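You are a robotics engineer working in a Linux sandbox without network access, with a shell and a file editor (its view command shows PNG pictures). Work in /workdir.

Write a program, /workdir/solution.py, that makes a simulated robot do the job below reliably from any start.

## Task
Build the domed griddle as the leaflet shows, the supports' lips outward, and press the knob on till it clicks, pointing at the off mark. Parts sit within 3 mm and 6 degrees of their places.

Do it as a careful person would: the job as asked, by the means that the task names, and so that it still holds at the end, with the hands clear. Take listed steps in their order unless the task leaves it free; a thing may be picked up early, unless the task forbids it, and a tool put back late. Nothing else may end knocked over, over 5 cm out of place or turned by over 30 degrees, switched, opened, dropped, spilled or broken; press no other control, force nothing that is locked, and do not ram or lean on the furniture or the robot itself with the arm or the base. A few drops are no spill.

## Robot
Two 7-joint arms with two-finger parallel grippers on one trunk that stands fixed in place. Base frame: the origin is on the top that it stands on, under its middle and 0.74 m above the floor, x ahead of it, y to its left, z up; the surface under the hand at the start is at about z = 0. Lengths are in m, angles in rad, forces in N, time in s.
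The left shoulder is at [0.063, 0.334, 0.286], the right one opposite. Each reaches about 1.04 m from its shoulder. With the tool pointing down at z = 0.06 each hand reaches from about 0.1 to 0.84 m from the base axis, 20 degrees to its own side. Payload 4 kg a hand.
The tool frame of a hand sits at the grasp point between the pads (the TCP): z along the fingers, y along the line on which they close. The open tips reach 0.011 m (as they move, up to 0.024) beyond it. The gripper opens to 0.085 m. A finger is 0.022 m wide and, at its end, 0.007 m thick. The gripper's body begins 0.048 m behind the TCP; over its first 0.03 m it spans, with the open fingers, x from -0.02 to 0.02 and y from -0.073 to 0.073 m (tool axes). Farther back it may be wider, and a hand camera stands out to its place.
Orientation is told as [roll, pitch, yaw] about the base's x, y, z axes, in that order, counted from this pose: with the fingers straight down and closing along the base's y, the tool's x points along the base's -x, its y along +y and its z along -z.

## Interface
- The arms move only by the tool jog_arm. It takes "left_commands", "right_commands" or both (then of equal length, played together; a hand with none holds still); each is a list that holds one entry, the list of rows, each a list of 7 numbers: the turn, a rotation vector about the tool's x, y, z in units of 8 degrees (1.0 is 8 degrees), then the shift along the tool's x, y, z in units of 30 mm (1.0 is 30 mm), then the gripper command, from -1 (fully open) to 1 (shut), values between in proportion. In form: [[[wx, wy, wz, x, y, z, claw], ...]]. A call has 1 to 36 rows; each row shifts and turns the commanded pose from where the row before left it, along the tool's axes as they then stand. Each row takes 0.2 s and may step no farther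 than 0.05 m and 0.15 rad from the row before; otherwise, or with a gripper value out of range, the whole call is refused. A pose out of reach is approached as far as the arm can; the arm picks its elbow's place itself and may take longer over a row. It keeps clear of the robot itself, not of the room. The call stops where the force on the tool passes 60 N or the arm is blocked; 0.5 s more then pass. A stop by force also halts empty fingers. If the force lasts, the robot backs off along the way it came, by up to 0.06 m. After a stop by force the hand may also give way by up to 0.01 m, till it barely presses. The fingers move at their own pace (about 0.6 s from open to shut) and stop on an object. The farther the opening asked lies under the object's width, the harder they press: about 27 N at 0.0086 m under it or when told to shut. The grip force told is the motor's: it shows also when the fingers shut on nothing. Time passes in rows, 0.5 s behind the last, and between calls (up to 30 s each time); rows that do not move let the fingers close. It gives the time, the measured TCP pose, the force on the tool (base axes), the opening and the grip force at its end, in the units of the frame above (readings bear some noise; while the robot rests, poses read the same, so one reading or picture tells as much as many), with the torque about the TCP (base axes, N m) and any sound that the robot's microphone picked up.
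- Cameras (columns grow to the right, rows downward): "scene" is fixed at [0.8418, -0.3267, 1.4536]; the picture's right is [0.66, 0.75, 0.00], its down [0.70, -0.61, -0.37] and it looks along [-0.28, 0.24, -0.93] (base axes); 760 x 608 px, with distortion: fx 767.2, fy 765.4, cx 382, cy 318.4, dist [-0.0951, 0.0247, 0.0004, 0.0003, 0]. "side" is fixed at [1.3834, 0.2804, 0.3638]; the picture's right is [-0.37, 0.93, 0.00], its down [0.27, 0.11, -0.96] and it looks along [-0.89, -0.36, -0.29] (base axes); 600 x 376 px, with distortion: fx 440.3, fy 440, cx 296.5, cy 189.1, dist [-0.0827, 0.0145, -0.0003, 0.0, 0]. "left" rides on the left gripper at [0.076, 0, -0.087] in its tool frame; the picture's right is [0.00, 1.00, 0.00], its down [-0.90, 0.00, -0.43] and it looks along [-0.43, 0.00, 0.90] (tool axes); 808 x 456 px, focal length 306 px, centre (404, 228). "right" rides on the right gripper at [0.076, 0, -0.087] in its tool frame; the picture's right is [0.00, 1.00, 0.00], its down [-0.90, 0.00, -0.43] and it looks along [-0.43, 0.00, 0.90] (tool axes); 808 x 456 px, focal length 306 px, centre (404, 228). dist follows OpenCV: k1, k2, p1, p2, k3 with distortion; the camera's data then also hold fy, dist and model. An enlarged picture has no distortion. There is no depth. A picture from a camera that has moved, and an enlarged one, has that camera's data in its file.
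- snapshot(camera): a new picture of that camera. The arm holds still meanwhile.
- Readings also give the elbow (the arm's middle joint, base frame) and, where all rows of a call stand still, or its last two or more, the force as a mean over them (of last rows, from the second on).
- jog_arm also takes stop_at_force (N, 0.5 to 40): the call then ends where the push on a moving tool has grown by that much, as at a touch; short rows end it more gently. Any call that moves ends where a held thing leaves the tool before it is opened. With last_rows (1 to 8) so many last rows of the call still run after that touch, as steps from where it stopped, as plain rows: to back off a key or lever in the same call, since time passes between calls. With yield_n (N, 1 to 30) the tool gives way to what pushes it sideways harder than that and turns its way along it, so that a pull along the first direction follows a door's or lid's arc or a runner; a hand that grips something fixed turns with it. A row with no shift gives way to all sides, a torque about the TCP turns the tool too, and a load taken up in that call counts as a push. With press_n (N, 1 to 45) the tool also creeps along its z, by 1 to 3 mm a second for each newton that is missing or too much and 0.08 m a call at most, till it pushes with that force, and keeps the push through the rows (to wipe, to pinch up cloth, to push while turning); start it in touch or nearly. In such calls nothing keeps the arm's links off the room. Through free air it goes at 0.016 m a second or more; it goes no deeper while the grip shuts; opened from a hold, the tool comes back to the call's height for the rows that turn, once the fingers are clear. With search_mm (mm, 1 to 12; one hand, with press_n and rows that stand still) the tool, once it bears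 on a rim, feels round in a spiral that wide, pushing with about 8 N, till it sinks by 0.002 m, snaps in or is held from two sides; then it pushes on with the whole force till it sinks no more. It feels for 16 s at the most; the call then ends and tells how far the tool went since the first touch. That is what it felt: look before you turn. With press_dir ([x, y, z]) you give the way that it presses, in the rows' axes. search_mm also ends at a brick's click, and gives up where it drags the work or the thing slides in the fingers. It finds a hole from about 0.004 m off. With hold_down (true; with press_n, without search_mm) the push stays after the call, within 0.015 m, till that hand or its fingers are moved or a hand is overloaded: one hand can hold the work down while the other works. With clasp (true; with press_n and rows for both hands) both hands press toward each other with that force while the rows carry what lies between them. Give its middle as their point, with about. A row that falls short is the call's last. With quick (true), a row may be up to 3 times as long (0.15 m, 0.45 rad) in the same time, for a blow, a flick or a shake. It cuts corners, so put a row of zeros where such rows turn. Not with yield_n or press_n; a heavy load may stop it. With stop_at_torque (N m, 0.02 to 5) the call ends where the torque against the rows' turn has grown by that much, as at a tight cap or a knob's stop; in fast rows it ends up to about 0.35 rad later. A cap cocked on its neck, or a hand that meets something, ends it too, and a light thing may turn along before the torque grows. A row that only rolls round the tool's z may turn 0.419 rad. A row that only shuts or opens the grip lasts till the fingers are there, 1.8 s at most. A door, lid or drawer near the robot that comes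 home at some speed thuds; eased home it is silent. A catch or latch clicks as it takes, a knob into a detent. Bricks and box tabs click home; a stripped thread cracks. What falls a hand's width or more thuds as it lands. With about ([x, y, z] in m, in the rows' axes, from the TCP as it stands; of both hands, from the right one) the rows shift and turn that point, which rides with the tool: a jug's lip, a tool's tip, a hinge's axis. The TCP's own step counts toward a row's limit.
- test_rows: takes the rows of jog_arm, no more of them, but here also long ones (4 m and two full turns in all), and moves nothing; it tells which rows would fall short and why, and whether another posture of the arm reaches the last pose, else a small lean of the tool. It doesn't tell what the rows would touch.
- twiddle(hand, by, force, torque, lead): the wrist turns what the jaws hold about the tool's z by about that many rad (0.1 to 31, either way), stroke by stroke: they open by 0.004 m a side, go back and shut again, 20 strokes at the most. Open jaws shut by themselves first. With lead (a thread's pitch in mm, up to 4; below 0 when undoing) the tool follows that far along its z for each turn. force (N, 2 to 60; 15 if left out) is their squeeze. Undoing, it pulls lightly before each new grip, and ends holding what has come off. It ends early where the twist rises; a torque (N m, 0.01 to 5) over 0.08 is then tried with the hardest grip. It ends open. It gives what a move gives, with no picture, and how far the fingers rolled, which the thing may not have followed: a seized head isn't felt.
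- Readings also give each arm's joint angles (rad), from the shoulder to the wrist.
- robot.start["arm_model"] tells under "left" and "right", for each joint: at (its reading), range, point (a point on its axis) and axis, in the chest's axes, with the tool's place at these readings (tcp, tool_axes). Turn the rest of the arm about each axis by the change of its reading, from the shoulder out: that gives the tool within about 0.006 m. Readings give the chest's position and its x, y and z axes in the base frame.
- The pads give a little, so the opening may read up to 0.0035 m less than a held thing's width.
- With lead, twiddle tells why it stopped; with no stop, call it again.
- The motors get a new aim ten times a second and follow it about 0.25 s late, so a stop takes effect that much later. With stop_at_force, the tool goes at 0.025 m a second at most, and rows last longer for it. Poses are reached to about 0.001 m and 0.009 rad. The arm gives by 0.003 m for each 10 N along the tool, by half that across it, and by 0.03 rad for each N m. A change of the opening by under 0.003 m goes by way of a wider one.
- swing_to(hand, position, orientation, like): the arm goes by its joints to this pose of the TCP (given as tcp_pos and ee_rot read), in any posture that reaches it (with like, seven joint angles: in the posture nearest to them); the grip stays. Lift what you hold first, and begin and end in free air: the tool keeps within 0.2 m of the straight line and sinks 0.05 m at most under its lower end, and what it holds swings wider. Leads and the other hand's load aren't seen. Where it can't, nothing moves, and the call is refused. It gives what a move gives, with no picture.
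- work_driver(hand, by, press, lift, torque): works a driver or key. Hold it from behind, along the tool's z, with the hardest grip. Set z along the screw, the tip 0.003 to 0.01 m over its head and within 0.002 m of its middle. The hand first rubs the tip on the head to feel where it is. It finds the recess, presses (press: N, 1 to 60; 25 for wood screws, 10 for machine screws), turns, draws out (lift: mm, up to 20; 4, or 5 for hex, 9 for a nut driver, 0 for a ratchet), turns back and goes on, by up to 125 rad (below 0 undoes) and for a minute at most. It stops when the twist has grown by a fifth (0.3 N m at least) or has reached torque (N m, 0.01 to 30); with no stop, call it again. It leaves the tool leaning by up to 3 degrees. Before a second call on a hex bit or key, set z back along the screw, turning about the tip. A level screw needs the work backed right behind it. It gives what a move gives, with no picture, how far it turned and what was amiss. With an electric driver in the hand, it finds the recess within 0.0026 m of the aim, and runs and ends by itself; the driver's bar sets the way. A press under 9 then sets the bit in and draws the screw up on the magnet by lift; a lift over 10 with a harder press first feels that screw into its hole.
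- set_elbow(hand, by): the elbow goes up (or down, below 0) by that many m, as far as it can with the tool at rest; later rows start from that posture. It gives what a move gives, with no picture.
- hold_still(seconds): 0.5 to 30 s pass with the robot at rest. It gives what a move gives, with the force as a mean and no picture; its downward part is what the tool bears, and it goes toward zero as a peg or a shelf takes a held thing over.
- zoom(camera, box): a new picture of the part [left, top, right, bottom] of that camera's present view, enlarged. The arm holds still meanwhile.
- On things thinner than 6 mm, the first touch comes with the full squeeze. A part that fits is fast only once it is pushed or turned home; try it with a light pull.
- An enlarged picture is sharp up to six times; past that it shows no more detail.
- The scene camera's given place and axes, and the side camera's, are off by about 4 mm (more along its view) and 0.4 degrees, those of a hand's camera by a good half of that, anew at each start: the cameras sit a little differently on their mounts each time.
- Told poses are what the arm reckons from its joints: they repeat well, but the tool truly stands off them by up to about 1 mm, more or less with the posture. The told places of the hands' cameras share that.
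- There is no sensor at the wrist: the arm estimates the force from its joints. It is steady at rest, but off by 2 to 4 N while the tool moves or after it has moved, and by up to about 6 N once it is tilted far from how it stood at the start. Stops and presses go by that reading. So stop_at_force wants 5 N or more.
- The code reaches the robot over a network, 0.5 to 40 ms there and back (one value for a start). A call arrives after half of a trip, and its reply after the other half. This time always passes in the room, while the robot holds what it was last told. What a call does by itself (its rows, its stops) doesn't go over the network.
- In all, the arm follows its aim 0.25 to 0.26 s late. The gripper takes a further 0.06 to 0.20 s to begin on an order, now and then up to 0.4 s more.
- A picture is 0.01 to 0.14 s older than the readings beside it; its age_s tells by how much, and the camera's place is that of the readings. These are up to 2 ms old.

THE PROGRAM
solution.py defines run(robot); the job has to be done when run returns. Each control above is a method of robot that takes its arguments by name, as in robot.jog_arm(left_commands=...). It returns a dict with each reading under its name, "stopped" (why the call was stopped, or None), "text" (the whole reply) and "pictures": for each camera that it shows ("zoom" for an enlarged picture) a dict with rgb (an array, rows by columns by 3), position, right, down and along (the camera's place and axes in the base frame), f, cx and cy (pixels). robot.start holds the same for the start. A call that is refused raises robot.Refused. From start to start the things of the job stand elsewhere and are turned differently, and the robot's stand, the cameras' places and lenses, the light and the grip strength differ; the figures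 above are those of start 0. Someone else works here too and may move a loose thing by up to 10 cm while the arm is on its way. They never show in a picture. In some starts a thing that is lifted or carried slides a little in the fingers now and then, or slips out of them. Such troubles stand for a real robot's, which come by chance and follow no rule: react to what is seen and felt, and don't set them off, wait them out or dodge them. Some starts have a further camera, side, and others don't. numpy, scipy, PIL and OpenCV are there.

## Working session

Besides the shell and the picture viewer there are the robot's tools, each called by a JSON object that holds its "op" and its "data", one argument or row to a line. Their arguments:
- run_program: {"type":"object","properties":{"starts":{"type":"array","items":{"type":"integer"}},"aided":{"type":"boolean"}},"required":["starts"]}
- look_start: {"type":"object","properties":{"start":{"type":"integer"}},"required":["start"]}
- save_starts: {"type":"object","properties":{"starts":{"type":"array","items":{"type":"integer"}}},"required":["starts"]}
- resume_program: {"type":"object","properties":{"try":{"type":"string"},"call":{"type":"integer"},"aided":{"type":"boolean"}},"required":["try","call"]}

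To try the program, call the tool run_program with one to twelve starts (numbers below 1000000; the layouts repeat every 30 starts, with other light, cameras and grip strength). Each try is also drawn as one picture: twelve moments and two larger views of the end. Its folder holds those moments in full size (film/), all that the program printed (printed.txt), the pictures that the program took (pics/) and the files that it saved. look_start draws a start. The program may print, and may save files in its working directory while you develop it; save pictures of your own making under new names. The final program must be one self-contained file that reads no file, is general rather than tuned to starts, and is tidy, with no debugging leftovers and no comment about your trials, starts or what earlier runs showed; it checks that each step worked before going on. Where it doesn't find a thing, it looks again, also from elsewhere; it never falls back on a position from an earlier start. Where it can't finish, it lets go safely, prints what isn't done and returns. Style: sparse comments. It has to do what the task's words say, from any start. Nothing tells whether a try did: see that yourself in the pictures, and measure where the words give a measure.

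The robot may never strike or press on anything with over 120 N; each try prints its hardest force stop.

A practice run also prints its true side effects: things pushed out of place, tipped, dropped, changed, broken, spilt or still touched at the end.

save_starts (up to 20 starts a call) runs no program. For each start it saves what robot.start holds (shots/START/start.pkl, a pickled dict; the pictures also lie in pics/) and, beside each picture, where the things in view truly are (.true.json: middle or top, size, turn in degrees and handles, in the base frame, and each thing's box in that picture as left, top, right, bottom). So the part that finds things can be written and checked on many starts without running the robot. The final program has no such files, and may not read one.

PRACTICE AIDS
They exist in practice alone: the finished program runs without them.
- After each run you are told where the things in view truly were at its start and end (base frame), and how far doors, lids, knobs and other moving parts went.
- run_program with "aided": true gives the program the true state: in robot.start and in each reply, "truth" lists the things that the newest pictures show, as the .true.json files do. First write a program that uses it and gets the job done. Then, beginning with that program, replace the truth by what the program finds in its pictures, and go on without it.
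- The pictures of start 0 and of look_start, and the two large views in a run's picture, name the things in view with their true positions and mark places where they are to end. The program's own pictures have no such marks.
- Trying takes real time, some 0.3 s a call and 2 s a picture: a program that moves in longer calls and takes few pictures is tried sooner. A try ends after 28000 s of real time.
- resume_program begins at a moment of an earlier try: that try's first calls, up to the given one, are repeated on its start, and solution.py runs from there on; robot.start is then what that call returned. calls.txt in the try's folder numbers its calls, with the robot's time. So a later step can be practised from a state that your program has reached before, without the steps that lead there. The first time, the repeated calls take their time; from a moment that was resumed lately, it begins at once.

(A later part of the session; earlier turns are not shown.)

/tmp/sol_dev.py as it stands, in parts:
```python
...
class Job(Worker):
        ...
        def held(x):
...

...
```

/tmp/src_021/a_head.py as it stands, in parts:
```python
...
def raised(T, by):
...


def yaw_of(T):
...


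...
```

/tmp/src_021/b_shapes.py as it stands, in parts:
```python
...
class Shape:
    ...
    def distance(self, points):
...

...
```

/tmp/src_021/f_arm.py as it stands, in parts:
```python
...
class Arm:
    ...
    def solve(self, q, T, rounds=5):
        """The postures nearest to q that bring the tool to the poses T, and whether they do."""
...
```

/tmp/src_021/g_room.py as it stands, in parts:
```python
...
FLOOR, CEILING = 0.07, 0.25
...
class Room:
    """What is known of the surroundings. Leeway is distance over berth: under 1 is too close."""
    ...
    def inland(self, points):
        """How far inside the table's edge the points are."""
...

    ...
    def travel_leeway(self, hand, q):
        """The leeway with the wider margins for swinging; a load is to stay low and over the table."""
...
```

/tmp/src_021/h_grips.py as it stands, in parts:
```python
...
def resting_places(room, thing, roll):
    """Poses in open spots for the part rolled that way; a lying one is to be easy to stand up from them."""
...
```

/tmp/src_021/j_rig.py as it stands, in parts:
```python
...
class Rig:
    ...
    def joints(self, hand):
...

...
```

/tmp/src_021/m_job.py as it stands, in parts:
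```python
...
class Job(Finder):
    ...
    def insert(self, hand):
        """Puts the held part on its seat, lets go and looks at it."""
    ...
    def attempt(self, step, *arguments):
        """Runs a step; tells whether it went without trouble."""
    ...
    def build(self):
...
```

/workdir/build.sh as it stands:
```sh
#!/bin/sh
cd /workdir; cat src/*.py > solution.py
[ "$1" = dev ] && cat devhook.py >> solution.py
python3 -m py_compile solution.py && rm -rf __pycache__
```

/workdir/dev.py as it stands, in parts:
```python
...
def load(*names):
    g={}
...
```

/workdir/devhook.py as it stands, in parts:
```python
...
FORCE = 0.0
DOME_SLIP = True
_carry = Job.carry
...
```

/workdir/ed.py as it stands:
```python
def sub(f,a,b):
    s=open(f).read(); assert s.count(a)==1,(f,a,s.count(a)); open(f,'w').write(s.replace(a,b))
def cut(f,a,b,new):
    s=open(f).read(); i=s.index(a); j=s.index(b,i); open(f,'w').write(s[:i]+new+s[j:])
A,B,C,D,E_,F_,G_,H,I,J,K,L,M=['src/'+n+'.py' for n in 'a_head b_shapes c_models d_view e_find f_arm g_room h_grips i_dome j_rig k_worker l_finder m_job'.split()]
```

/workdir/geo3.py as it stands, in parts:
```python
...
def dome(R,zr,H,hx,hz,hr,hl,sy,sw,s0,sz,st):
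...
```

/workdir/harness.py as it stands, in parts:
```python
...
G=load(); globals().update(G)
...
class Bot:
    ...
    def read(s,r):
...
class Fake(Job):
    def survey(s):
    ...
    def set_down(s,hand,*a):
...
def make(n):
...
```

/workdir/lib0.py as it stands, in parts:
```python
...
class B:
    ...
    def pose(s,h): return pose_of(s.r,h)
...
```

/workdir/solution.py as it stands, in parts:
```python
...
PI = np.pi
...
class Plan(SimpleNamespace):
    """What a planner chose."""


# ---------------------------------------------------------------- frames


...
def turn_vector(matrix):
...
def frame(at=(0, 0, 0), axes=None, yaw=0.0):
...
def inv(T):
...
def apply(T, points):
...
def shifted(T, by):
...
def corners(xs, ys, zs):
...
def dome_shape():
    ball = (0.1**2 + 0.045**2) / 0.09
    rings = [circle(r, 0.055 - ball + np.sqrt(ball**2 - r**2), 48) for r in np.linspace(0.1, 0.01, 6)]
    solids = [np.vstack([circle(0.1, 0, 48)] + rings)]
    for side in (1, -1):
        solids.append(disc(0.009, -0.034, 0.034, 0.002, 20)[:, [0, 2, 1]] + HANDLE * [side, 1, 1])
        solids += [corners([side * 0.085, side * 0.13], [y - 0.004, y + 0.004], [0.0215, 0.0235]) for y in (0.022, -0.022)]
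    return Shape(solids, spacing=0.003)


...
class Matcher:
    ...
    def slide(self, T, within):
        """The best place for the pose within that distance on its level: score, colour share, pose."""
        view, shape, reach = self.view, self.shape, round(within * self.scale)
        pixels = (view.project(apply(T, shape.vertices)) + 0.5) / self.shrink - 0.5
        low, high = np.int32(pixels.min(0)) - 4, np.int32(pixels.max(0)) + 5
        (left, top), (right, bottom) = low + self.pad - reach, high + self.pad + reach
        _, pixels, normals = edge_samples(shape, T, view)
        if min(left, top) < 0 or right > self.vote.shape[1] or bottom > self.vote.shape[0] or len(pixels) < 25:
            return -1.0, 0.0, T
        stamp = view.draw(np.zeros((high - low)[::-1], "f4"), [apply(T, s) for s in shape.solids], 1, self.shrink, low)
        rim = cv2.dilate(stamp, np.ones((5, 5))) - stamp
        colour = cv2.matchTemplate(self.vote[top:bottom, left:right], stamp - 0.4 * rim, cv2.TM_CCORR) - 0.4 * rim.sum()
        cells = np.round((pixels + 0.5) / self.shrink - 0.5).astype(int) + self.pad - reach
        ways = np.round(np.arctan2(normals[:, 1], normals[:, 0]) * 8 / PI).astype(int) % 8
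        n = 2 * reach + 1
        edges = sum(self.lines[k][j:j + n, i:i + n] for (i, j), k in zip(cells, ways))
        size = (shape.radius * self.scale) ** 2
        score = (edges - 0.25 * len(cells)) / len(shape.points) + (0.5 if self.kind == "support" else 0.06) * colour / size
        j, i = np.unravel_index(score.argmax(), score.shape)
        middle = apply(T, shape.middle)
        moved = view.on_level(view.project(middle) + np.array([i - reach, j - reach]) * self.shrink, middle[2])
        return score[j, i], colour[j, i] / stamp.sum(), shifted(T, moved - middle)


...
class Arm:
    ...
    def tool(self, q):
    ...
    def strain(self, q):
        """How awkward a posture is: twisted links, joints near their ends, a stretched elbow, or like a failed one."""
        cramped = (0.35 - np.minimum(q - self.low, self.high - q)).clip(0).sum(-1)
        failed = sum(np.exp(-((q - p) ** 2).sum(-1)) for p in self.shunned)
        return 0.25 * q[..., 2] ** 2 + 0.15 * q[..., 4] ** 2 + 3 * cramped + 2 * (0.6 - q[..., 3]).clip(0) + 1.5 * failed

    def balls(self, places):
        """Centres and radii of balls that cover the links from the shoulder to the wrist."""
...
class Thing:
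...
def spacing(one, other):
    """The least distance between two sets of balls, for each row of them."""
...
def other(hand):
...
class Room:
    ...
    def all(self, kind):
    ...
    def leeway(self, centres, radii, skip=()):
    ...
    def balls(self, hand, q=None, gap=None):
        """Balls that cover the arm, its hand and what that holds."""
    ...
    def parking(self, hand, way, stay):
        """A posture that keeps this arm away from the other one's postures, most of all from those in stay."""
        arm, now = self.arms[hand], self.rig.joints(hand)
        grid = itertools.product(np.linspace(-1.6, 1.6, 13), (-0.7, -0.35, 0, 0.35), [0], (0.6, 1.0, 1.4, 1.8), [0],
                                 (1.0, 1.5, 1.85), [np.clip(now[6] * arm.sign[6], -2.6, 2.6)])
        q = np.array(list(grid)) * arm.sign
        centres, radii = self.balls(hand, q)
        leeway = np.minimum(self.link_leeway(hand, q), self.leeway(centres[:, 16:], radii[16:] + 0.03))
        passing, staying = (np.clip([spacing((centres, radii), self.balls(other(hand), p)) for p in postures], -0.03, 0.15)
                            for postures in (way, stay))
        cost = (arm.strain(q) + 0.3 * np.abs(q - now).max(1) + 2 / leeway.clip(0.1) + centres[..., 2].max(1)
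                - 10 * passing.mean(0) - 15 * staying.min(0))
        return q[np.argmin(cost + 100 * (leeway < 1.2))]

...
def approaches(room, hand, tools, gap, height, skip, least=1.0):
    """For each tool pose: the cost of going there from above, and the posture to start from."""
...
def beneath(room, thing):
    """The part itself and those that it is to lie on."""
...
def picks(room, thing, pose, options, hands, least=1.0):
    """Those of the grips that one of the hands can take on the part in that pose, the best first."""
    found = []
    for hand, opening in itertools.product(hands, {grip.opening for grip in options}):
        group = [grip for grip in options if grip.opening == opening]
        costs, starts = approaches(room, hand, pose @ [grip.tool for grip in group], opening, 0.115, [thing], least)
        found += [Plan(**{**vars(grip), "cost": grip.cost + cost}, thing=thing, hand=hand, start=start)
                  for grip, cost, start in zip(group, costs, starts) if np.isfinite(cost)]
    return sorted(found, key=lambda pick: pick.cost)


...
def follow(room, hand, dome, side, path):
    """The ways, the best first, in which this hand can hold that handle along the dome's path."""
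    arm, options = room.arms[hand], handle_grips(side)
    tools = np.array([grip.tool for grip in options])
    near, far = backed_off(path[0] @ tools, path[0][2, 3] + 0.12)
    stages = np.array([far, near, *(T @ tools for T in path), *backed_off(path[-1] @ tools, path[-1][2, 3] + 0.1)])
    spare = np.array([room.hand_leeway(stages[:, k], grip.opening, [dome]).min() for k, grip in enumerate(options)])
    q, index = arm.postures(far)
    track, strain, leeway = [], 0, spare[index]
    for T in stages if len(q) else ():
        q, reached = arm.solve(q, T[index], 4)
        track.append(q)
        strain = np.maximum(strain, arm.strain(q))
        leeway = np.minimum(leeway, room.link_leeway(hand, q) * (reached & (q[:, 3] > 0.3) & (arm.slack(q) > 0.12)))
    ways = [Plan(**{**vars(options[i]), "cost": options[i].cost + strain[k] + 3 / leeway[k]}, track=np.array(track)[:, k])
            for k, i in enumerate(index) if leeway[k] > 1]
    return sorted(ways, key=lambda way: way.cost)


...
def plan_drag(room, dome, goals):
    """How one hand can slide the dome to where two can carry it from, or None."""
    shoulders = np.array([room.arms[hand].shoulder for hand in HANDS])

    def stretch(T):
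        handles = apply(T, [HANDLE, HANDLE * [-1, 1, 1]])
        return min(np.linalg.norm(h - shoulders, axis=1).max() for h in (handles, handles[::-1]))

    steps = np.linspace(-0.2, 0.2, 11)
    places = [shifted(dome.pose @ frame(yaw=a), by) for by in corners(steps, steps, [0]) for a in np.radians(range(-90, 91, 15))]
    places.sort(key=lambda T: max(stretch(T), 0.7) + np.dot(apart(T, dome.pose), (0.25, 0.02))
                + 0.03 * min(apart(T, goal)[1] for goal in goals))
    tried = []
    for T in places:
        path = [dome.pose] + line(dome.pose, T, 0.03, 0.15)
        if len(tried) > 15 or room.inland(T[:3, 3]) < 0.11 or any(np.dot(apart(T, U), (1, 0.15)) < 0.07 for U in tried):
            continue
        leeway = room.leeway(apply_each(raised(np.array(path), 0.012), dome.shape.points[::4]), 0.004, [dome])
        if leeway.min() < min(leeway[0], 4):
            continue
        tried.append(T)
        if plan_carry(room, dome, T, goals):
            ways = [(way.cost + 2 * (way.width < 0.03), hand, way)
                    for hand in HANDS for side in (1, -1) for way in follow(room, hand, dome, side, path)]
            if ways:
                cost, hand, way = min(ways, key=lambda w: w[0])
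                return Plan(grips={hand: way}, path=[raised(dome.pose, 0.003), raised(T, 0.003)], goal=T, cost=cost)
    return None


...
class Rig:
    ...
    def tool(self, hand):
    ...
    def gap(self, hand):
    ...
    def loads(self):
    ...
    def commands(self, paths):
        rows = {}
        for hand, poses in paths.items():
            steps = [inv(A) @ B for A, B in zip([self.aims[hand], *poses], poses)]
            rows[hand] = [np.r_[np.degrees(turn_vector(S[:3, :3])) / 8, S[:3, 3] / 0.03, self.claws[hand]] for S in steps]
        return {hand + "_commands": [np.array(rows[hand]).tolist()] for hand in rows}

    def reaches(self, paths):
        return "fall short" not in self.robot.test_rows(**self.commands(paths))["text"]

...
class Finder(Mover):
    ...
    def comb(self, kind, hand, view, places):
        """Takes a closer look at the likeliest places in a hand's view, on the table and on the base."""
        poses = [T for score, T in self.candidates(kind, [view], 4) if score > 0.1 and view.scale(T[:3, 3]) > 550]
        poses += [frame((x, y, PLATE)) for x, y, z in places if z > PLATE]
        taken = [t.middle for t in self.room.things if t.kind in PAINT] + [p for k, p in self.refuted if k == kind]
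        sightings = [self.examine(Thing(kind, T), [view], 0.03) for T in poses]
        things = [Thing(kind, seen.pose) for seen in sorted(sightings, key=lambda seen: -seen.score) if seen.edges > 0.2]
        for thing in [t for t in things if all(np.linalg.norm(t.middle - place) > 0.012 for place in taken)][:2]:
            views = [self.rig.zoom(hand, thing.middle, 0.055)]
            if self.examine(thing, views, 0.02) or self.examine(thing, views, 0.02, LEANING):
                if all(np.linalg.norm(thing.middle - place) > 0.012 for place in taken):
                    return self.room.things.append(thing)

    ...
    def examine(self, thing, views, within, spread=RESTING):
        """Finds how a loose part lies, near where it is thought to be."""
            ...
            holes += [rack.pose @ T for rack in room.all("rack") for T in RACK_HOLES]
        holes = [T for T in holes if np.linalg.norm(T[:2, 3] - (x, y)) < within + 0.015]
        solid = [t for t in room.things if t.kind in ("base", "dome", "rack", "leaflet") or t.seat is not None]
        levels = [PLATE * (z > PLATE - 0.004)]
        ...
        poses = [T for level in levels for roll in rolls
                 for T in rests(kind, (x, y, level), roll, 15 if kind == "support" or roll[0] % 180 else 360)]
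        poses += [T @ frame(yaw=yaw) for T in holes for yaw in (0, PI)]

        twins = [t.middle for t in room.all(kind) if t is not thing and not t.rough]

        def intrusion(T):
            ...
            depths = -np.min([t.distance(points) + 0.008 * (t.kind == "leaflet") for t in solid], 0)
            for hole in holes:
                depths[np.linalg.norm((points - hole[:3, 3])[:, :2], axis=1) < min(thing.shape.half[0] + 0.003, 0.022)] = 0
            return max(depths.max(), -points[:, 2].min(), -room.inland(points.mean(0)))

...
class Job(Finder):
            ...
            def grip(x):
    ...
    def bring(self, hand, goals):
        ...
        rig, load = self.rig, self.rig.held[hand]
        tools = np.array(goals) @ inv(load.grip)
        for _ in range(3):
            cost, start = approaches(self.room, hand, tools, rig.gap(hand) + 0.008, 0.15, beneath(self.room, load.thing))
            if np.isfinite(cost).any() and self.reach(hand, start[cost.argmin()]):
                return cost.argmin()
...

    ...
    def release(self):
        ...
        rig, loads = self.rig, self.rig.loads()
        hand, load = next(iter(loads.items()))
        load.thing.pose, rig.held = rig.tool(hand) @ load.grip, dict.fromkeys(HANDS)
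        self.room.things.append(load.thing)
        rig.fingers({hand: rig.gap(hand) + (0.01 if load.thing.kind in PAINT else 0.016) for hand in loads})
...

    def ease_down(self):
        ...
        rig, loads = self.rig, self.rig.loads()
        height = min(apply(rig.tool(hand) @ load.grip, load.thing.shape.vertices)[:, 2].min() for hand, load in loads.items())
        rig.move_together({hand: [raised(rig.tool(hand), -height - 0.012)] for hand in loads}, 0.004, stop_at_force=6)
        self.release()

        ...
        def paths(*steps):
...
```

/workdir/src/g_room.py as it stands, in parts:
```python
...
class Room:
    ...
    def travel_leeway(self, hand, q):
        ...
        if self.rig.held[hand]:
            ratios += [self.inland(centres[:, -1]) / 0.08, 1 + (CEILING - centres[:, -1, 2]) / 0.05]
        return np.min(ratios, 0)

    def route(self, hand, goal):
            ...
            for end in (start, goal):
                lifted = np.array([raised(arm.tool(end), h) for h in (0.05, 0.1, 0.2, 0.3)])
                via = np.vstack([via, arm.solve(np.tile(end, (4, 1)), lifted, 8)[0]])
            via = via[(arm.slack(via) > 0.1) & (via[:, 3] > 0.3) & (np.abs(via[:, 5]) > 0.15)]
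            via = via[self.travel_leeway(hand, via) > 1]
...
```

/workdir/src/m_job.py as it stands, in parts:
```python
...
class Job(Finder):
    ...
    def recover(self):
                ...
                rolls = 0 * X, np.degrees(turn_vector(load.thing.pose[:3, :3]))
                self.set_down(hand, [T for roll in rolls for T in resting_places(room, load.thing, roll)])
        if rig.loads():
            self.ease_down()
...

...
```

```bash
cd /workdir && ./build.sh && awk 'length>120{print FILENAME":"FNR": "length}' src/*.py; python -m pyflakes solution.py 2>&1 | head; python -m pycodestyle --max-line-length=120 solution.py 2>&1 | head -5; python - <<'E'
import ast,re,collections
s=open('/workdir/solution.py').read(); t=ast.parse(s)
names=[]
for n in ast.walk(t):
    if isinstance(n,(ast.FunctionDef,ast.ClassDef)): names.append(n.name)
for n in t.body:
    if isinstance(n,ast.Assign):
        for x in ast.walk(n.targets[0]):
            if isinstance(x,ast.Name): names.append(x.id)
print([n for n in set(names) if len(re.findall(r'\b'+n+r'\b',s))<2])
for f in ast.walk(t):
    if isinstance(f,ast.FunctionDef):
        st={n.id for n in ast.walk(f) if isinstance(n,ast.Name) and isinstance(n.ctx,ast.Store)}|{a.arg for a in f.args.args}
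        ld={n.id for n in ast.walk(f) if isinstance(n,ast.Name) and isinstance(n.ctx,ast.Load)}
        if st-ld-{'_','self'}: print(f.name,st-ld-{'_','self'})
at=collections.Counter((n.attr,type(n.ctx).__name__) for n in ast.walk(t) if isinstance(n,ast.Attribute))
print([a for a,c in at if c=='Store' and (a,'Load') not in at])
E
```

```text
src/c_models.py:31: 123
src/e_find.py:205: 123
src/f_arm.py:98: 121
src/g_room.py:172: 123
src/i_dome.py:33: 122
src/i_dome.py:72: 129
src/j_rig.py:45: 122
src/l_finder.py:102: 121
src/l_finder.py:210: 123
src/m_job.py:114: 121
src/m_job.py:135: 126
python3.13: No module named pyflakes
python3.13: No module named pycodestyle
['run', '__bool__']
[]
```

```bash
cd /workdir && python - <<'E'
from ed import *
sub(C,'''        solids += [corners([side * 0.085, side * 0.13], [y - 0.004, y + 0.004], [0.0215, 0.0235]) for y in (0.022, -0.022)]
''','''        solids += [corners([side * 0.085, side * 0.13], [y * 0.018, y * 0.026], [0.0215, 0.0235]) for y in (1, -1)]
''')
sub(E_,'''        colour = cv2.matchTemplate(self.vote[top:bottom, left:right], stamp - 0.4 * rim, cv2.TM_CCORR) - 0.4 * rim.sum()
''','''        rim = 0.4 * (cv2.dilate(stamp, np.ones((5, 5))) - stamp)
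        colour = cv2.matchTemplate(self.vote[top:bottom, left:right], stamp - rim, cv2.TM_CCORR) - rim.sum()
''')
sub(E_,'''        rim = cv2.dilate(stamp, np.ones((5, 5))) - stamp
''','')
sub(E_,'''        size = (shape.radius * self.scale) ** 2
        score = (edges - 0.25 * len(cells)) / len(shape.points) + (0.5 if self.kind == "support" else 0.06) * colour / size
''','''        worth = (0.5 if self.kind == "support" else 0.06) / (shape.radius * self.scale) ** 2
        score = (edges - 0.25 * len(cells)) / len(shape.points) + worth * colour
''')
sub(F_,'''        return 0.25 * q[..., 2] ** 2 + 0.15 * q[..., 4] ** 2 + 3 * cramped + 2 * (0.6 - q[..., 3]).clip(0) + 1.5 * failed
''','''        twisted, stretched = 0.25 * q[..., 2] ** 2 + 0.15 * q[..., 4] ** 2, (0.6 - q[..., 3]).clip(0)
        return twisted + 3 * cramped + 2 * stretched + 1.5 * failed
''')
sub(G_,'''        passing, staying = (np.clip([spacing((centres, radii), self.balls(other(hand), p)) for p in postures], -0.03, 0.15)
                            for postures in (way, stay))
''','''        gaps = [spacing((centres, radii), self.balls(other(hand), p)) for p in (*way, *stay)]
        passing, staying = np.split(np.clip(gaps, -0.03, 0.15), [len(way)])
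''')
sub(I,'''    ways = [Plan(**{**vars(options[i]), "cost": options[i].cost + strain[k] + 3 / leeway[k]}, track=np.array(track)[:, k])
''','''    ways = [options[i].dearer(strain[k] + 3 / leeway[k], track=np.array(track)[:, k])
''')
sub(H,'''        found += [Plan(**{**vars(grip), "cost": grip.cost + cost}, thing=thing, hand=hand, start=start)
''','''        found += [grip.dearer(cost, thing=thing, hand=hand, start=start)
''')
sub(A,'''    """What a planner chose."""
''','''    """What a planner chose."""

    def dearer(self, cost, **more):
        return Plan(**{**vars(self), **more, "cost": self.cost + cost})
''')
sub(I,'''    steps = np.linspace(-0.2, 0.2, 11)
    places = [shifted(dome.pose @ frame(yaw=a), by) for by in corners(steps, steps, [0]) for a in np.radians(range(-90, 91, 15))]
''','''    steps, yaws = np.linspace(-0.2, 0.2, 11), np.radians(range(-90, 91, 15))
    places = [shifted(dome.pose @ frame(yaw=yaw), by) for by in corners(steps, steps, [0]) for yaw in yaws]
''')
cut(J,'''        rows = {}
        for hand, poses in paths.items():
            steps''','''    def reaches(''','''        commands = {}
        for hand, poses in paths.items():
            steps = [inv(A) @ B for A, B in zip([self.aims[hand], *poses], poses)]
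            rows = [np.r_[np.degrees(turn_vector(S[:3, :3])) / 8, S[:3, 3] / 0.03, self.claws[hand]] for S in steps]
            commands[hand + "_commands"] = [np.array(rows).tolist()]
        return commands

''')
sub(L,'''        sightings = [self.examine(Thing(kind, T), [view], 0.03) for T in poses]
        things = [Thing(kind, seen.pose) for seen in sorted(sightings, key=lambda seen: -seen.score) if seen.edges > 0.2]
''','''        sightings = sorted((self.examine(Thing(kind, T), [view], 0.03) for T in poses), key=lambda seen: -seen.score)
        things = [Thing(kind, seen.pose) for seen in sightings if seen.edges > 0.2]
''')
sub(L,'''            for hole in holes:
                depths[np.linalg.norm((points - hole[:3, 3])[:, :2], axis=1) < min(thing.shape.half[0] + 0.003, 0.022)] = 0
''','''            for hole in holes:
                depths[np.linalg.norm((points - hole[:3, 3])[:, :2], axis=1) < bore] = 0
''')
sub(L,'''        poses += [T @ frame(yaw=yaw) for T in holes for yaw in (0, PI)]

        twins = [t.middle for t in room.all(kind) if t is not thing and not t.rough]
''','''        poses += [T @ frame(yaw=yaw) for T in holes for yaw in (0, PI)]
        twins = [t.middle for t in room.all(kind) if t is not thing and not t.rough]
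        bore = min(thing.shape.half[0] + 0.003, 0.022)
''')
sub(M,'''        tools = np.array(goals) @ inv(load.grip)
        for _ in range(3):
            cost, start = approaches(self.room, hand, tools, rig.gap(hand) + 0.008, 0.15, beneath(self.room, load.thing))
''','''        tools, skip = np.array(goals) @ inv(load.grip), beneath(self.room, load.thing)
        for _ in range(3):
            cost, start = approaches(self.room, hand, tools, rig.gap(hand) + 0.008, 0.15, skip)
''')
sub(M,'''        height = min(apply(rig.tool(hand) @ load.grip, load.thing.shape.vertices)[:, 2].min() for hand, load in loads.items())
''','''        hand, load = next(iter(loads.items()))
        height = apply(rig.tool(hand) @ load.grip, load.thing.shape.vertices)[:, 2].min()
''')
E
./build.sh; awk 'length>120{print FILENAME":"FNR": "length}' src/*.py; grep -n "^# ----" -B3 solution.py | grep -v "^--" | awk -F'[-:]' '{print}' | grep -v "^[0-9]*-$" | cut -c1-90; grep -n -i "trial\|start [0-9]\|run [0-9]\|truth\|debug\|pickle\|open(" solution.py
```

```text
39-        return Plan(**{**vars(self), **more, "cost": self.cost + cost})
42:# ---------------------------------------------------------------- frames
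120-BALL = unit(np.delete(corners((-1, 0, 1), (-1, 0, 1), (-1, 0, 1)), 13, 0))
123:# ---------------------------------------------------------------- shapes
181-    return corners(xs, ys, [z])[[0, 1, 3, 2]]
184:# ---------------------------------------------------------------- the things, in metr
297-    return finger + [f * [1, -1, 1] for f in finger] + [palm]
300:# ---------------------------------------------------------------- pictures
462-    return max((fit_pose(shape, U, views, spread, ROUGH[1:] + FINE) for U in starts), 
465:# ---------------------------------------------------------------- finding things by c
595-    return poses[score.argmax()]
598:# ---------------------------------------------------------------- small parts from cl
711-    return best
714:# ---------------------------------------------------------------- arms
818-        return np.stack(centres, 1), np.array([r for _, _, n, r in runs for _ in range
821:# ---------------------------------------------------------------- the room, and ways 
1016-        return q[keep][order], cost[keep][order]
1019:# ---------------------------------------------------------------- gripping the small
1167-    return None
1170:# ---------------------------------------------------------------- gripping the dome
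1259-    return None
1262:# ---------------------------------------------------------------- the robot
1408-        return self.view(hand, self.robot.zoom(camera=hand, box=box)["pictures"]["zoo
1411:# ---------------------------------------------------------------- getting about
1473-        raise Trouble("a place can't be looked at")
1476:# ---------------------------------------------------------------- keeping track of t
1749-        raise Trouble(f"the {thing.kind} doesn't sit right")
1752:# ---------------------------------------------------------------- the job
```

```bash
cd /workdir && export OMP_NUM_THREADS=1 OPENBLAS_NUM_THREADS=1 && cp -r src /tmp/src_023 && timeout 570 python harness.py 0.2 5 2>&1 | tail -34 | cut -c1-160
```

```text
 7 FAIL cpu332 t341 sw60 top0.24 noroute90 bR rL cL sR sL DROP[ 0.22 -0.4   0.01]up[0. 1. 0.] sL down90 sR sL  Trouble: the support can't be put there with this
 8 ok cpu15 t383 sw53 top0.21 noroute3 bR rR cR sR DROP[ 0.12 -0.28  0.01]up[0. 1. 0.] sR sR DROP[0.37 0.04 0.01]up[0. 1. 0.] sR sL down90 sL down0 sR kL  Troub
22 FAIL cpu5 t58 sw13 top0.00 noroute0 bL DROP[0.11 0.1  0.03]up[ 0.2  -0.98  0.  ]  Trouble: no grip suits the bodyx1; /l_finder.py", line 112, in look_further
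    point = places[np.argmin(np.linalg.norm(places - self.focus, axis=1) + 0.1 * self.in_sight(overview, places))]
                                                                                 ~~~~~~~~~~~~~^^^^^^^^^^^^^^^^^^
  File "/workdir/src/l_finder.py", line 94, in in_sight
    return view.unblocked(points) & view.holds(view.project(points), 25)
           ^^^^^^^^^^^^^^
AttributeError: 'types.SimpleNamespace' object has no attribute 'unblocked'
x1
ok 28 clean 27 of 30
```

```bash
cd /workdir && cat harness.py
```

```text
"""Kinematic stand-in: perfect perception, checks planning only.  usage: harness.py drop_probability seed [starts]"""
from dev import *
import time, os, traceback
from multiprocessing import Pool
G=load(); globals().update(G)
np.set_printoptions(precision=2,suppress=True,linewidth=170)
def layout(s):
    f=f'/tmp/lay{s}.pkl'
    if not os.path.exists(f):
        import fake
        r=fake.room_of(s); pickle.dump((r.table,[(t.kind,t.pose) for t in r.things[3:]]),open(f,'wb'))
    return pickle.load(open(f,'rb'))
def where(): return '/'.join([f.name for f in traceback.extract_stack() if 'm_job' in f.filename][-2:])
class Bot:
    class Refused(Exception): pass
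    def __init__(s,n):
        s.start=start(n); d=s.start; s.q={h:np.array(d[h+'_joint angles']) for h in HANDS}; s.gap=dict.fromkeys(HANDS,0.085); s.width={}; s.time=0; s.notes=[]; s.swings=0; s.top=0
        s.arms={h:Arm(d['arm_model'][h],d['chest position']) for h in HANDS}; s.start=s.read(dict(d))
    def read(s,r):
        for h in HANDS:
            T=s.arms[h].tool(s.q[h]); r.update({h+'_joint angles':s.q[h],h+'_tcp_pos':T[:3,3],h+'_ee_rot':Rotation.from_matrix(T[:3,:3]@TOOL_DOWN).as_euler('xyz'),h+'_finger_gap':s.gap[h]})
        r.update(stopped=None,heard='snap',text=''); return r
    def swing_to(s,hand,like,**k):
        s.time+=np.abs(s.q[hand]-like).max()/0.35+0.75; s.q[hand]=np.array(like); s.swings+=1
        if s.job.rig.held[hand]: s.top=max(s.top,k['position'][2])
        return s.read({})
    def test_rows(s,**k): return dict(text='')
    def jog_arm(s,**k):
        touch=None
        for h in HANDS:
            if h+'_commands' in k:
                T=s.arms[h].tool(s.q[h]); rows=np.array(k[h+'_commands'][0])
                if k.get('stop_at_force') and s.job.rig.held[h] and len(rows)>4 and len(rows)<36: rows=rows[:-3]
                for r in rows:
                    assert np.linalg.norm(r[3:6])*0.03<=0.05 and np.radians(8*np.linalg.norm(r[:3]))<=0.15
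                    T=T@frame(r[3:6]*0.03,turn(np.radians(8*r[:3]))); q,ok=s.arms[h].solve(s.q[h][None],T[None],4); s.q[h]=q[0]
                    if not ok[0]: s.notes.append(f'short@{len(s.job.story)}'+where())
                if k.get('stop_at_force') and s.job.rig.held[h]: touch='touch'
                s.gap[h]=s.width[h] if rows[-1,6]==1 else (1-rows[-1,6])*0.0425; s.time+=0.2*len(rows)+0.7
        r=s.read({}); r['stopped']=touch; s.job.rig.state=r
        H=s.job.rig.held; s.job.rig.held=dict.fromkeys(HANDS); sp=spacing(s.job.room.balls('left'),s.job.room.balls('right'))[0]; s.job.rig.held=H
        if sp<0.025: s.notes.append(f'arms{sp:.3f}@{len(s.job.story)}'+where())
        return r
def dropped(room,kind,near,rng):
    for _ in range(200):
        at=near*[1,1,0]+np.r_[rng.normal(0,0.06,2),0]; base=room.one('base')
        if base.distance(at+0.02*Z)<-0.005: at[2]=PLATE
        rolls=ROLLS[kind]; T=rests(kind,at,rolls[rng.integers(len(rolls))],7); T=T[rng.integers(len(T))]
        if kind!='support': T=T@frame(yaw=rng.uniform(0,2*PI))
        P=apply(T,SHAPES[kind].points)
        if P[:,2].min()>at[2]-0.001 and room.inland(at)>0.03 and all(t.distance(P).min()>(-0.0005 if t is base and at[2] else 0.002) for t in room.things): return T
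class Fake(Job):
    def survey(s):
        s.room.table,things=layout(s.n); s.room.things+=[Thing(*t) for t in things]; s.room.set_walls()
    def spot(s,v): pass
    def look_round(s,*a): pass
    def calibrate(s,hand):
        if hand in s.rig.fixes: return
        V=[]
        for o in circle(0.04,PLATE,3): s.visit(apply(s.room.one('base').pose,o),0.27,[hand],V); V.append(s.rig.snapshot(hand))
        s.rig.fixes[hand]=np.eye(4)
    def measure_base(s,*a): pass
    def measure_dome(s,*a,**k): pass
    def examine(s,th,*a,**k): return Sighting(score=1,colour=1,edges=0.9,pose=th.pose)
    def in_hand(s,*a): return 0,0
    def sits(s,*a): return True
    def take_dome(s,plan): s.bot.width.update({h:g.width for h,g in plan.grips.items()}); return super().take_dome(plan)
    def take(s,plan,*a):
        s.bot.width[plan.hand]=plan.width; r=super().take(plan,*a); s.story.append(plan.thing.kind[0]+plan.hand[0].upper())
        if s.rng.random()<s.p and s.drops<2:
            s.drops+=1; th=plan.thing; w=s.rng.random()**2; T=dropped(s.room,th.kind,th.middle*(1-w)+w*s.room.one('base').middle,s.rng)
            if T is not None:
                s.story.append(f'DROP{T[:3,3]}up{T[2,:3]}'); s.room.things.append(Thing(th.kind,T)); s.rig.held[plan.hand]=None; s.bot.width[plan.hand]=0; s.bot.gap[plan.hand]=0
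                raise Trouble('drop')
        return r
    def set_down(s,hand,*a):
        th=s.rig.held[hand].thing; super().set_down(hand,*a); tilt=np.degrees(np.arccos(th.pose[2,2]*.99999)); s.story.append(f'down{tilt:.0f}')
        if 20<tilt<85:
            up=th.pose[2,:3]; to={'body':56,'knob':90}.get(th.kind,0); ax=unit(np.cross(Z,th.pose[:3,2])); R=turn(ax*np.radians(to-tilt))@th.pose[:3,:3]
            th.pose=frame([*th.pose[:2,3],0],R)
        th.pose[2,3]-=apply(th.pose,th.shape.vertices)[:,2].min()
Rig.snapshot=Rig.zoom=lambda s,h,*a,**k: SimpleNamespace(tool=s.tool(h) if h in HANDS else None)
G['fit_round']=G['fit_pose']=lambda sh,T,*a,**k:(T,1)
_route=Room.route
def route(s,hand,goal):
    t0=time.process_time(); r=_route(s,hand,goal); s.stats.append((r is not None,time.process_time()-t0))
    if r is None and os.environ.get('DUMP'): pickle.dump(dict(n=s.n,hand=hand,goal=goal,q=dict(s.rig.robot.q),gap=dict(s.rig.robot.gap),things=[(t.kind,t.pose) for t in s.things[3:]],held={h:l and (l.thing.kind,l.grip) for h,l in s.rig.held.items()}),open(f'/tmp/fail_{s.n}_{len(s.stats)}.pkl','wb'))
    return r
Room.route=route
def make(n):
    bot=Bot(n); j=Fake(bot); bot.job=j; j.bot=bot; j.n=j.room.n=n; j.room.stats=[]; j.story=[]; j.drops=0; return j
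def job(a):
    n,p,seed=a; j=make(n); bot=j.bot; j.p=p; j.rng=np.random.default_rng(seed*100+n); out=[]; G['print']=lambda *a:out.append(' '.join(map(str,a))); t0=time.process_time()
    try: j.build()
    except Exception: out.append(traceback.format_exc()[-500:])
    st=np.array(j.room.stats); out=[o for o in out if not o.endswith(': drop')]; ok=out[-1].startswith('The'); out=[f"{o}x{out.count(o)}" for o in dict.fromkeys(out[:-1] if ok else out)]
    return ok,not out and not bot.notes,f"{n:2d} {'ok' if ok else 'FAIL'} cpu{time.process_time()-t0:.0f} t{bot.time:.0f} sw{bot.swings} top{bot.top:.2f} noroute{(st[:,0]==0).sum()} {' '.join(j.story)} {set(bot.notes) or ''} {'; '.join(out)}"
if __name__=='__main__':
    cv2.setNumThreads(1); S=[int(a) for a in sys.argv[3:]] or STARTS
    with Pool(2) as P: R=P.map(job,[(n,float(sys.argv[1]),int(sys.argv[2])) for n in S],1)
    for ok,clean,line in R:
        if not clean or os.environ.get('ALL'): print(line)
    print('ok',sum(r[0] for r in R),'clean',sum(r[1] for r in R),'of',len(R))
```

```bash
cd /workdir && export OMP_NUM_THREADS=1 OPENBLAS_NUM_THREADS=1 && rm -f /tmp/fail_*; cat > /tmp/h7.py <<'E'
import sys; sys.path.insert(0,'/workdir')
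import harness as H_
from harness import *
n,p,seed=int(sys.argv[1]),0.2,5
j=make(n); j.p=p; j.rng=np.random.default_rng(seed*100+n)
_r=Room.route; cnt=[0]
def route(s,hand,goal):
    r=_r(s,hand,goal)
    if r is None:
        st=s.rig.joints(hand); cnt[0]+=1
        print('NOROUTE',hand,'from',st,s.arms[hand].tool(st)[:3,3],'to',goal,s.arms[hand].tool(goal)[:3,3],'ends',s.travel_leeway(hand,np.array([st,goal])),'other',s.rig.joints(other(hand)),s.rig.tool(other(hand))[:3,3],j.story[-3:])
        if cnt[0]==1: pickle.dump(dict(q=dict(j.bot.q),goal=goal,hand=hand,held=(s.rig.held[hand].thing.kind,s.rig.held[hand].grip),things=[(t.kind,t.pose) for t in s.things[3:]],gap=dict(j.bot.gap)),open('/tmp/nr.pkl','wb'))
        if cnt[0]>5: sys.exit()
    return r
Room.route=route
try: j.build()
except Exception as e: print(e)
print(j.story)
for t in j.room.things[3:]: print(t.kind,t.middle,t.pose[2,:3])
E
python /tmp/h7.py 7; python /tmp/h7.py 22
```

```text
Trouble: drop
NOROUTE left from [ 1.16  1.28  0.01  0.36 -0.53  1.44  1.5 ] [ 0.21 -0.41  0.11] to [ 0.69  0.89  0.44  1.17 -0.01  1.55 -2.45] [0.51 0.18 0.15] ends [0.47 2.42] other [ 0.27  0.   -0.    1.   -0.    1.   -0.05] [ 0.59 -0.18  0.75] ['down90', 'sR', 'sL']
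NOROUTE left from [ 1.16  1.28  0.01  0.36 -0.53  1.44  1.5 ] [ 0.21 -0.41  0.11] to [ 0.99  1.16  1.31  1.19 -0.61  1.71 -1.97] [0.51 0.18 0.15] ends [0.47 2.42] other [ 0.27  0.   -0.    1.   -0.    1.   -0.05] [ 0.59 -0.18  0.75] ['down90', 'sR', 'sL']
NOROUTE left from [ 1.16  1.28  0.01  0.36 -0.53  1.44  1.5 ] [ 0.21 -0.41  0.11] to [ 0.48  0.87 -0.01  1.16  0.27  1.57 -2.66] [0.51 0.18 0.15] ends [0.47 2.42] other [ 0.27  0.   -0.    1.   -0.    1.   -0.05] [ 0.59 -0.18  0.75] ['down90', 'sR', 'sL']
Trouble: the support can't be put there with this grip
NOROUTE left from [ 1.15  1.29  0.01  0.13 -0.53  1.64  1.4 ] [ 0.22 -0.4   0.18] to [ 0.07  0.85  0.01  1.2  -0.29  1.54  2.62] [0.52 0.21 0.15] ends [0.53 2.49] other [ 0.27  0.   -0.    1.   -0.    1.   -0.05] [ 0.59 -0.18  0.75] ['down90', 'sR', 'sL']
NOROUTE left from [ 1.15  1.29  0.01  0.13 -0.53  1.64  1.4 ] [ 0.22 -0.4   0.18] to [-0.67  0.9  -1.03  1.63  0.26  1.    1.51] [0.51 0.22 0.15] ends [0.53 2.42] other [ 0.27  0.   -0.    1.   -0.    1.   -0.05] [ 0.59 -0.18  0.75] ['down90', 'sR', 'sL']
NOROUTE left from [ 1.15  1.29  0.01  0.13 -0.53  1.64  1.4 ] [ 0.22 -0.4   0.18] to [ 0.72  0.42  0.08  2.07  0.85  0.62 -1.89] [0.48 0.19 0.15] ends [0.53 2.24] other [ 0.27  0.   -0.    1.   -0.    1.   -0.05] [ 0.59 -0.18  0.75] ['down90', 'sR', 'sL']
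Trouble: drop
Trouble: no grip suits the body
'types.SimpleNamespace' object has no attribute 'unblocked'
['bL', 'DROP[0.11 0.1  0.03]up[ 0.2  -0.98  0.  ]']
cap [ 0.35 -0.14  0.01] [0. 0. 1.]
knob [ 0.41 -0.03  0.01] [0. 0. 1.]
support [ 0.46 -0.04  0.03] [0. 0. 1.]
support [ 0.52 -0.19  0.03] [0. 0. 1.]
support [ 0.57 -0.08  0.03] [0. 0. 1.]
ring [ 0.25 -0.18  0.01] [0. 0. 1.]
base [0.35 0.18 0.04] [0. 0. 1.]
dome [0.3  0.56 0.03] [0. 0. 1.]
leaflet [0.66 0.21 0.13] [0. 0. 1.]
rack [ 0.48 -0.08  0.01] [ 0. -0.  1.]
```

```bash
cd /workdir && export OMP_NUM_THREADS=1 OPENBLAS_NUM_THREADS=1 && cat > /tmp/h8.py <<'E'
import sys; sys.path.insert(0,'/workdir')
from harness import *
d=pickle.load(open('/tmp/nr.pkl','rb')); j=make(7); j.survey(); r=j.room
r.things=r.things[:3]+[Thing(*t) for t in d['things']]; j.bot.q=d['q']; j.bot.gap=d['gap']; j.rig.state=j.bot.read({})
hand=d['hand']; j.rig.held[hand]=Plan(thing=Thing(d['held'][0],None),grip=d['held'][1])
for t in r.things[3:]: print(t.kind,t.middle,np.degrees(yaw_of(t.pose)).round())
print('table',r.table[:2,3],np.degrees(yaw_of(r.table)))
q=np.linspace(j.rig.joints(hand),d['goal'],14); c,rad=r.balls(hand,q)
print(c[:,-1])
print(np.array([r.leeway(c[:,2:9],rad[2:9]+0.01,[r.columns[hand]]), r.leeway(c[:,9:],rad[9:]+0.012),1+((c[...,2]-rad).min(1)-FLOOR)/0.01,spacing((c,rad),r.balls(other(hand)))/0.035,r.inland(c[:,-1])/0.08,1+(CEILING-c[:,-1,2])/0.05]))
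for t in r.things: print(t.kind,(t.distance(c[:,9:])-rad[9:]).min(1)*1e3//1)
for k in range(3): print(r.route(hand,d['goal']) is not None)
G['CEILING']=0.5
for k in range(3): print('high',r.route(hand,d['goal']) is not None)
E
python /tmp/h8.py
```

```text
knob [ 0.28 -0.11  0.01] -132.0
base [ 0.47 -0.08  0.04] -167.0
dome [0.81 0.04 0.03] -50.0
leaflet [ 0.56 -0.37  0.13] -179.0
rack [ 0.22 -0.19  0.01] -0.0
body [ 0.47 -0.1   0.04] -167.0
ring [ 0.48 -0.1   0.06] -32.0
cap [ 0.48 -0.1   0.07] 118.0
support [ 0.55 -0.03  0.06] 43.0
support [ 0.5  -0.19  0.06] -77.0
table [ 0.49 -0.04] 1.258741258741259
[[ 0.2  -0.43  0.1 ]
 [ 0.24 -0.4   0.09]
 [ 0.29 -0.37  0.08]
 [ 0.34 -0.33  0.07]
 [ 0.38 -0.28  0.06]
 [ 0.41 -0.23  0.06]
 [ 0.44 -0.17  0.06]
 [ 0.47 -0.12  0.07]
 [ 0.49 -0.06  0.07]
 [ 0.5  -0.01  0.08]
 [ 0.5   0.05  0.1 ]
 [ 0.5   0.1   0.11]
 [ 0.5   0.15  0.12]
 [ 0.49  0.2   0.13]]
[[ 6.    6.    6.    6.    6.    6.    6.    6.    6.    6.    6.    6.    6.    6.  ]
 [ 1.64 -1.16 -4.62 -5.89 -0.44 -4.65 -2.89 -5.92 -5.85  2.68  6.    6.    6.    6.  ]
 [ 2.28  0.97 -0.07 -0.82 -1.25 -1.36 -1.15 -0.67  0.04  0.92  1.81  2.93  4.26  5.78]
 [ 2.29  3.44  4.69  5.61  6.67  7.7   7.61  7.59  7.67  7.83  8.02  8.2   8.5   8.87]
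 [ 0.47  0.81  1.24  1.74  2.31  2.93  3.6   4.3   5.    4.93  4.25  3.61  3.    2.42]
 [ 4.01  4.28  4.5   4.66  4.76  4.8   4.76  4.66  4.51  4.31  4.08  3.83  3.57  3.31]]
trunk [265. 282. 299. 314. 317. 309. 305. 325. 347. 362. 379. 386. 389. 393.]
column [392. 385. 376. 369. 369. 367. 364. 359. 356. 354. 352. 348. 343. 337.]
column [ 78. 114. 144. 178. 218. 261. 295. 321. 346. 368. 389. 410. 430. 450.]
knob [257. 222. 185. 154. 130. 120. 121. 133. 156. 175. 203. 243. 286. 321.]
base [185. 146. 108.  66.  29.   6.   8.  10.  20.  29.  38.  49.  68. 109.]
dome [535. 490. 449. 412. 358. 317. 287. 246. 215. 205. 192. 181. 182. 188.]
leaflet [ 35.   6. -12. -18.   9.  50.  96. 136. 177. 219. 265. 311. 349. 391.]
rack [183. 149. 120.  94.  84.  89. 112. 132. 167. 207. 249. 290. 335. 373.]
body [288. 248. 214. 183. 136.  87.  44.  -1.   8.  38.  78. 121. 172. 226.]
ring [269. 229. 199. 172. 126.  80.  37.  -6.  -5.  27.  66. 118. 170. 214.]
cap [269. 224. 192. 167. 126.  78.  37.  -6.  -6.  20.  64. 118. 165. 211.]
support [356. 331. 289. 250. 200. 156. 123.  86.  48.  20.  36.  71. 101. 149.]
support [223. 184. 157. 121.  75.  49.  39.  37.  67. 106. 158. 187. 229. 275.]
False
False
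False
high False
high False
high False
```

```bash
cd /workdir && export OMP_NUM_THREADS=1 OPENBLAS_NUM_THREADS=1 && python - <<'E'
from ed import *
sub(G_,'''                lifted = np.array([raised(arm.tool(end), h) for h in (0.05, 0.1, 0.2, 0.3)])
                via = np.vstack([via, arm.solve(np.tile(end, (4, 1)), lifted, 8)[0]])
''','''                hops = np.vstack([np.outer((0.05, 0.1, 0.2, 0.3), Z), self.random.normal(0.1 * Z, 0.08, (12, 3))])
                lifted = shifted(np.tile(arm.tool(end), (len(hops), 1, 1)), hops)
                via = np.vstack([via, arm.solve(np.tile(end, (len(hops), 1)), lifted, 8)[0]])
''')
sub(M,'''                self.set_down(hand, [T for roll in rolls for T in resting_places(room, load.thing, roll)])
''','''                self.attempt(self.set_down, hand, [T for roll in rolls for T in resting_places(room, load.thing, roll)])
''')
E
python /tmp/h8.py | tail -6; (for s in 6 7 8 9; do python harness.py 0.5 $s 2>&1 | grep -v "^ *File\|^    \|^x1\|^Attrib" | cut -c1-330; done > /tmp/har.txt 2>&1 &) ; sleep 570; cat /tmp/har.txt
```

```text
False
False
False
high False
high False
high False
Still running in the background as job /tmp/bash_jobs.1000/8d17682a8c7f (pid 8035).
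```

```bash
cd /workdir && export OMP_NUM_THREADS=1 OPENBLAS_NUM_THREADS=1 && pkill -f harness.py; sleep 1; pkill -f harness.py; sleep 1; pkill -f harness.py; sleep 1; pkill -f harness.py; cat /tmp/har.txt; python - <<'E'
from ed import *
sub(G_,'''            ratios += [self.inland(centres[:, -1]) / 0.08, 1 + (CEILING - centres[:, -1, 2]) / 0.05]
''','''            load, edge = centres[:, -1], min(0.08, self.inland(self.balls(hand)[0][0, -1]))
            ratios += [1 + (self.inland(load) - edge) / 0.08, 1 + (CEILING - load[:, 2]) / 0.05]
''')
E
python /tmp/h8.py | tail -6; pgrep -fa harness
```

```text
ok 30 clean 30 of 30
True
True
True
high True
high True
high True
```

```bash
cd /workdir && export OMP_NUM_THREADS=1 OPENBLAS_NUM_THREADS=1 && sed -i 's/^DOME_SLIP = True/DOME_SLIP = False/' devhook.py && ./build.sh dev && rm -rf /tmp/hs && mkdir -p /tmp/hs && (nohup sh -c 'for s in 7 8 9 10 11 12; do python harness.py 0.5 $s 2>&1 | grep -v "^ *File\|^    \|^x1\|^Attrib" | cut -c1-330; done' > /tmp/har.txt 2>&1 &)
```

```text
(no output)
```

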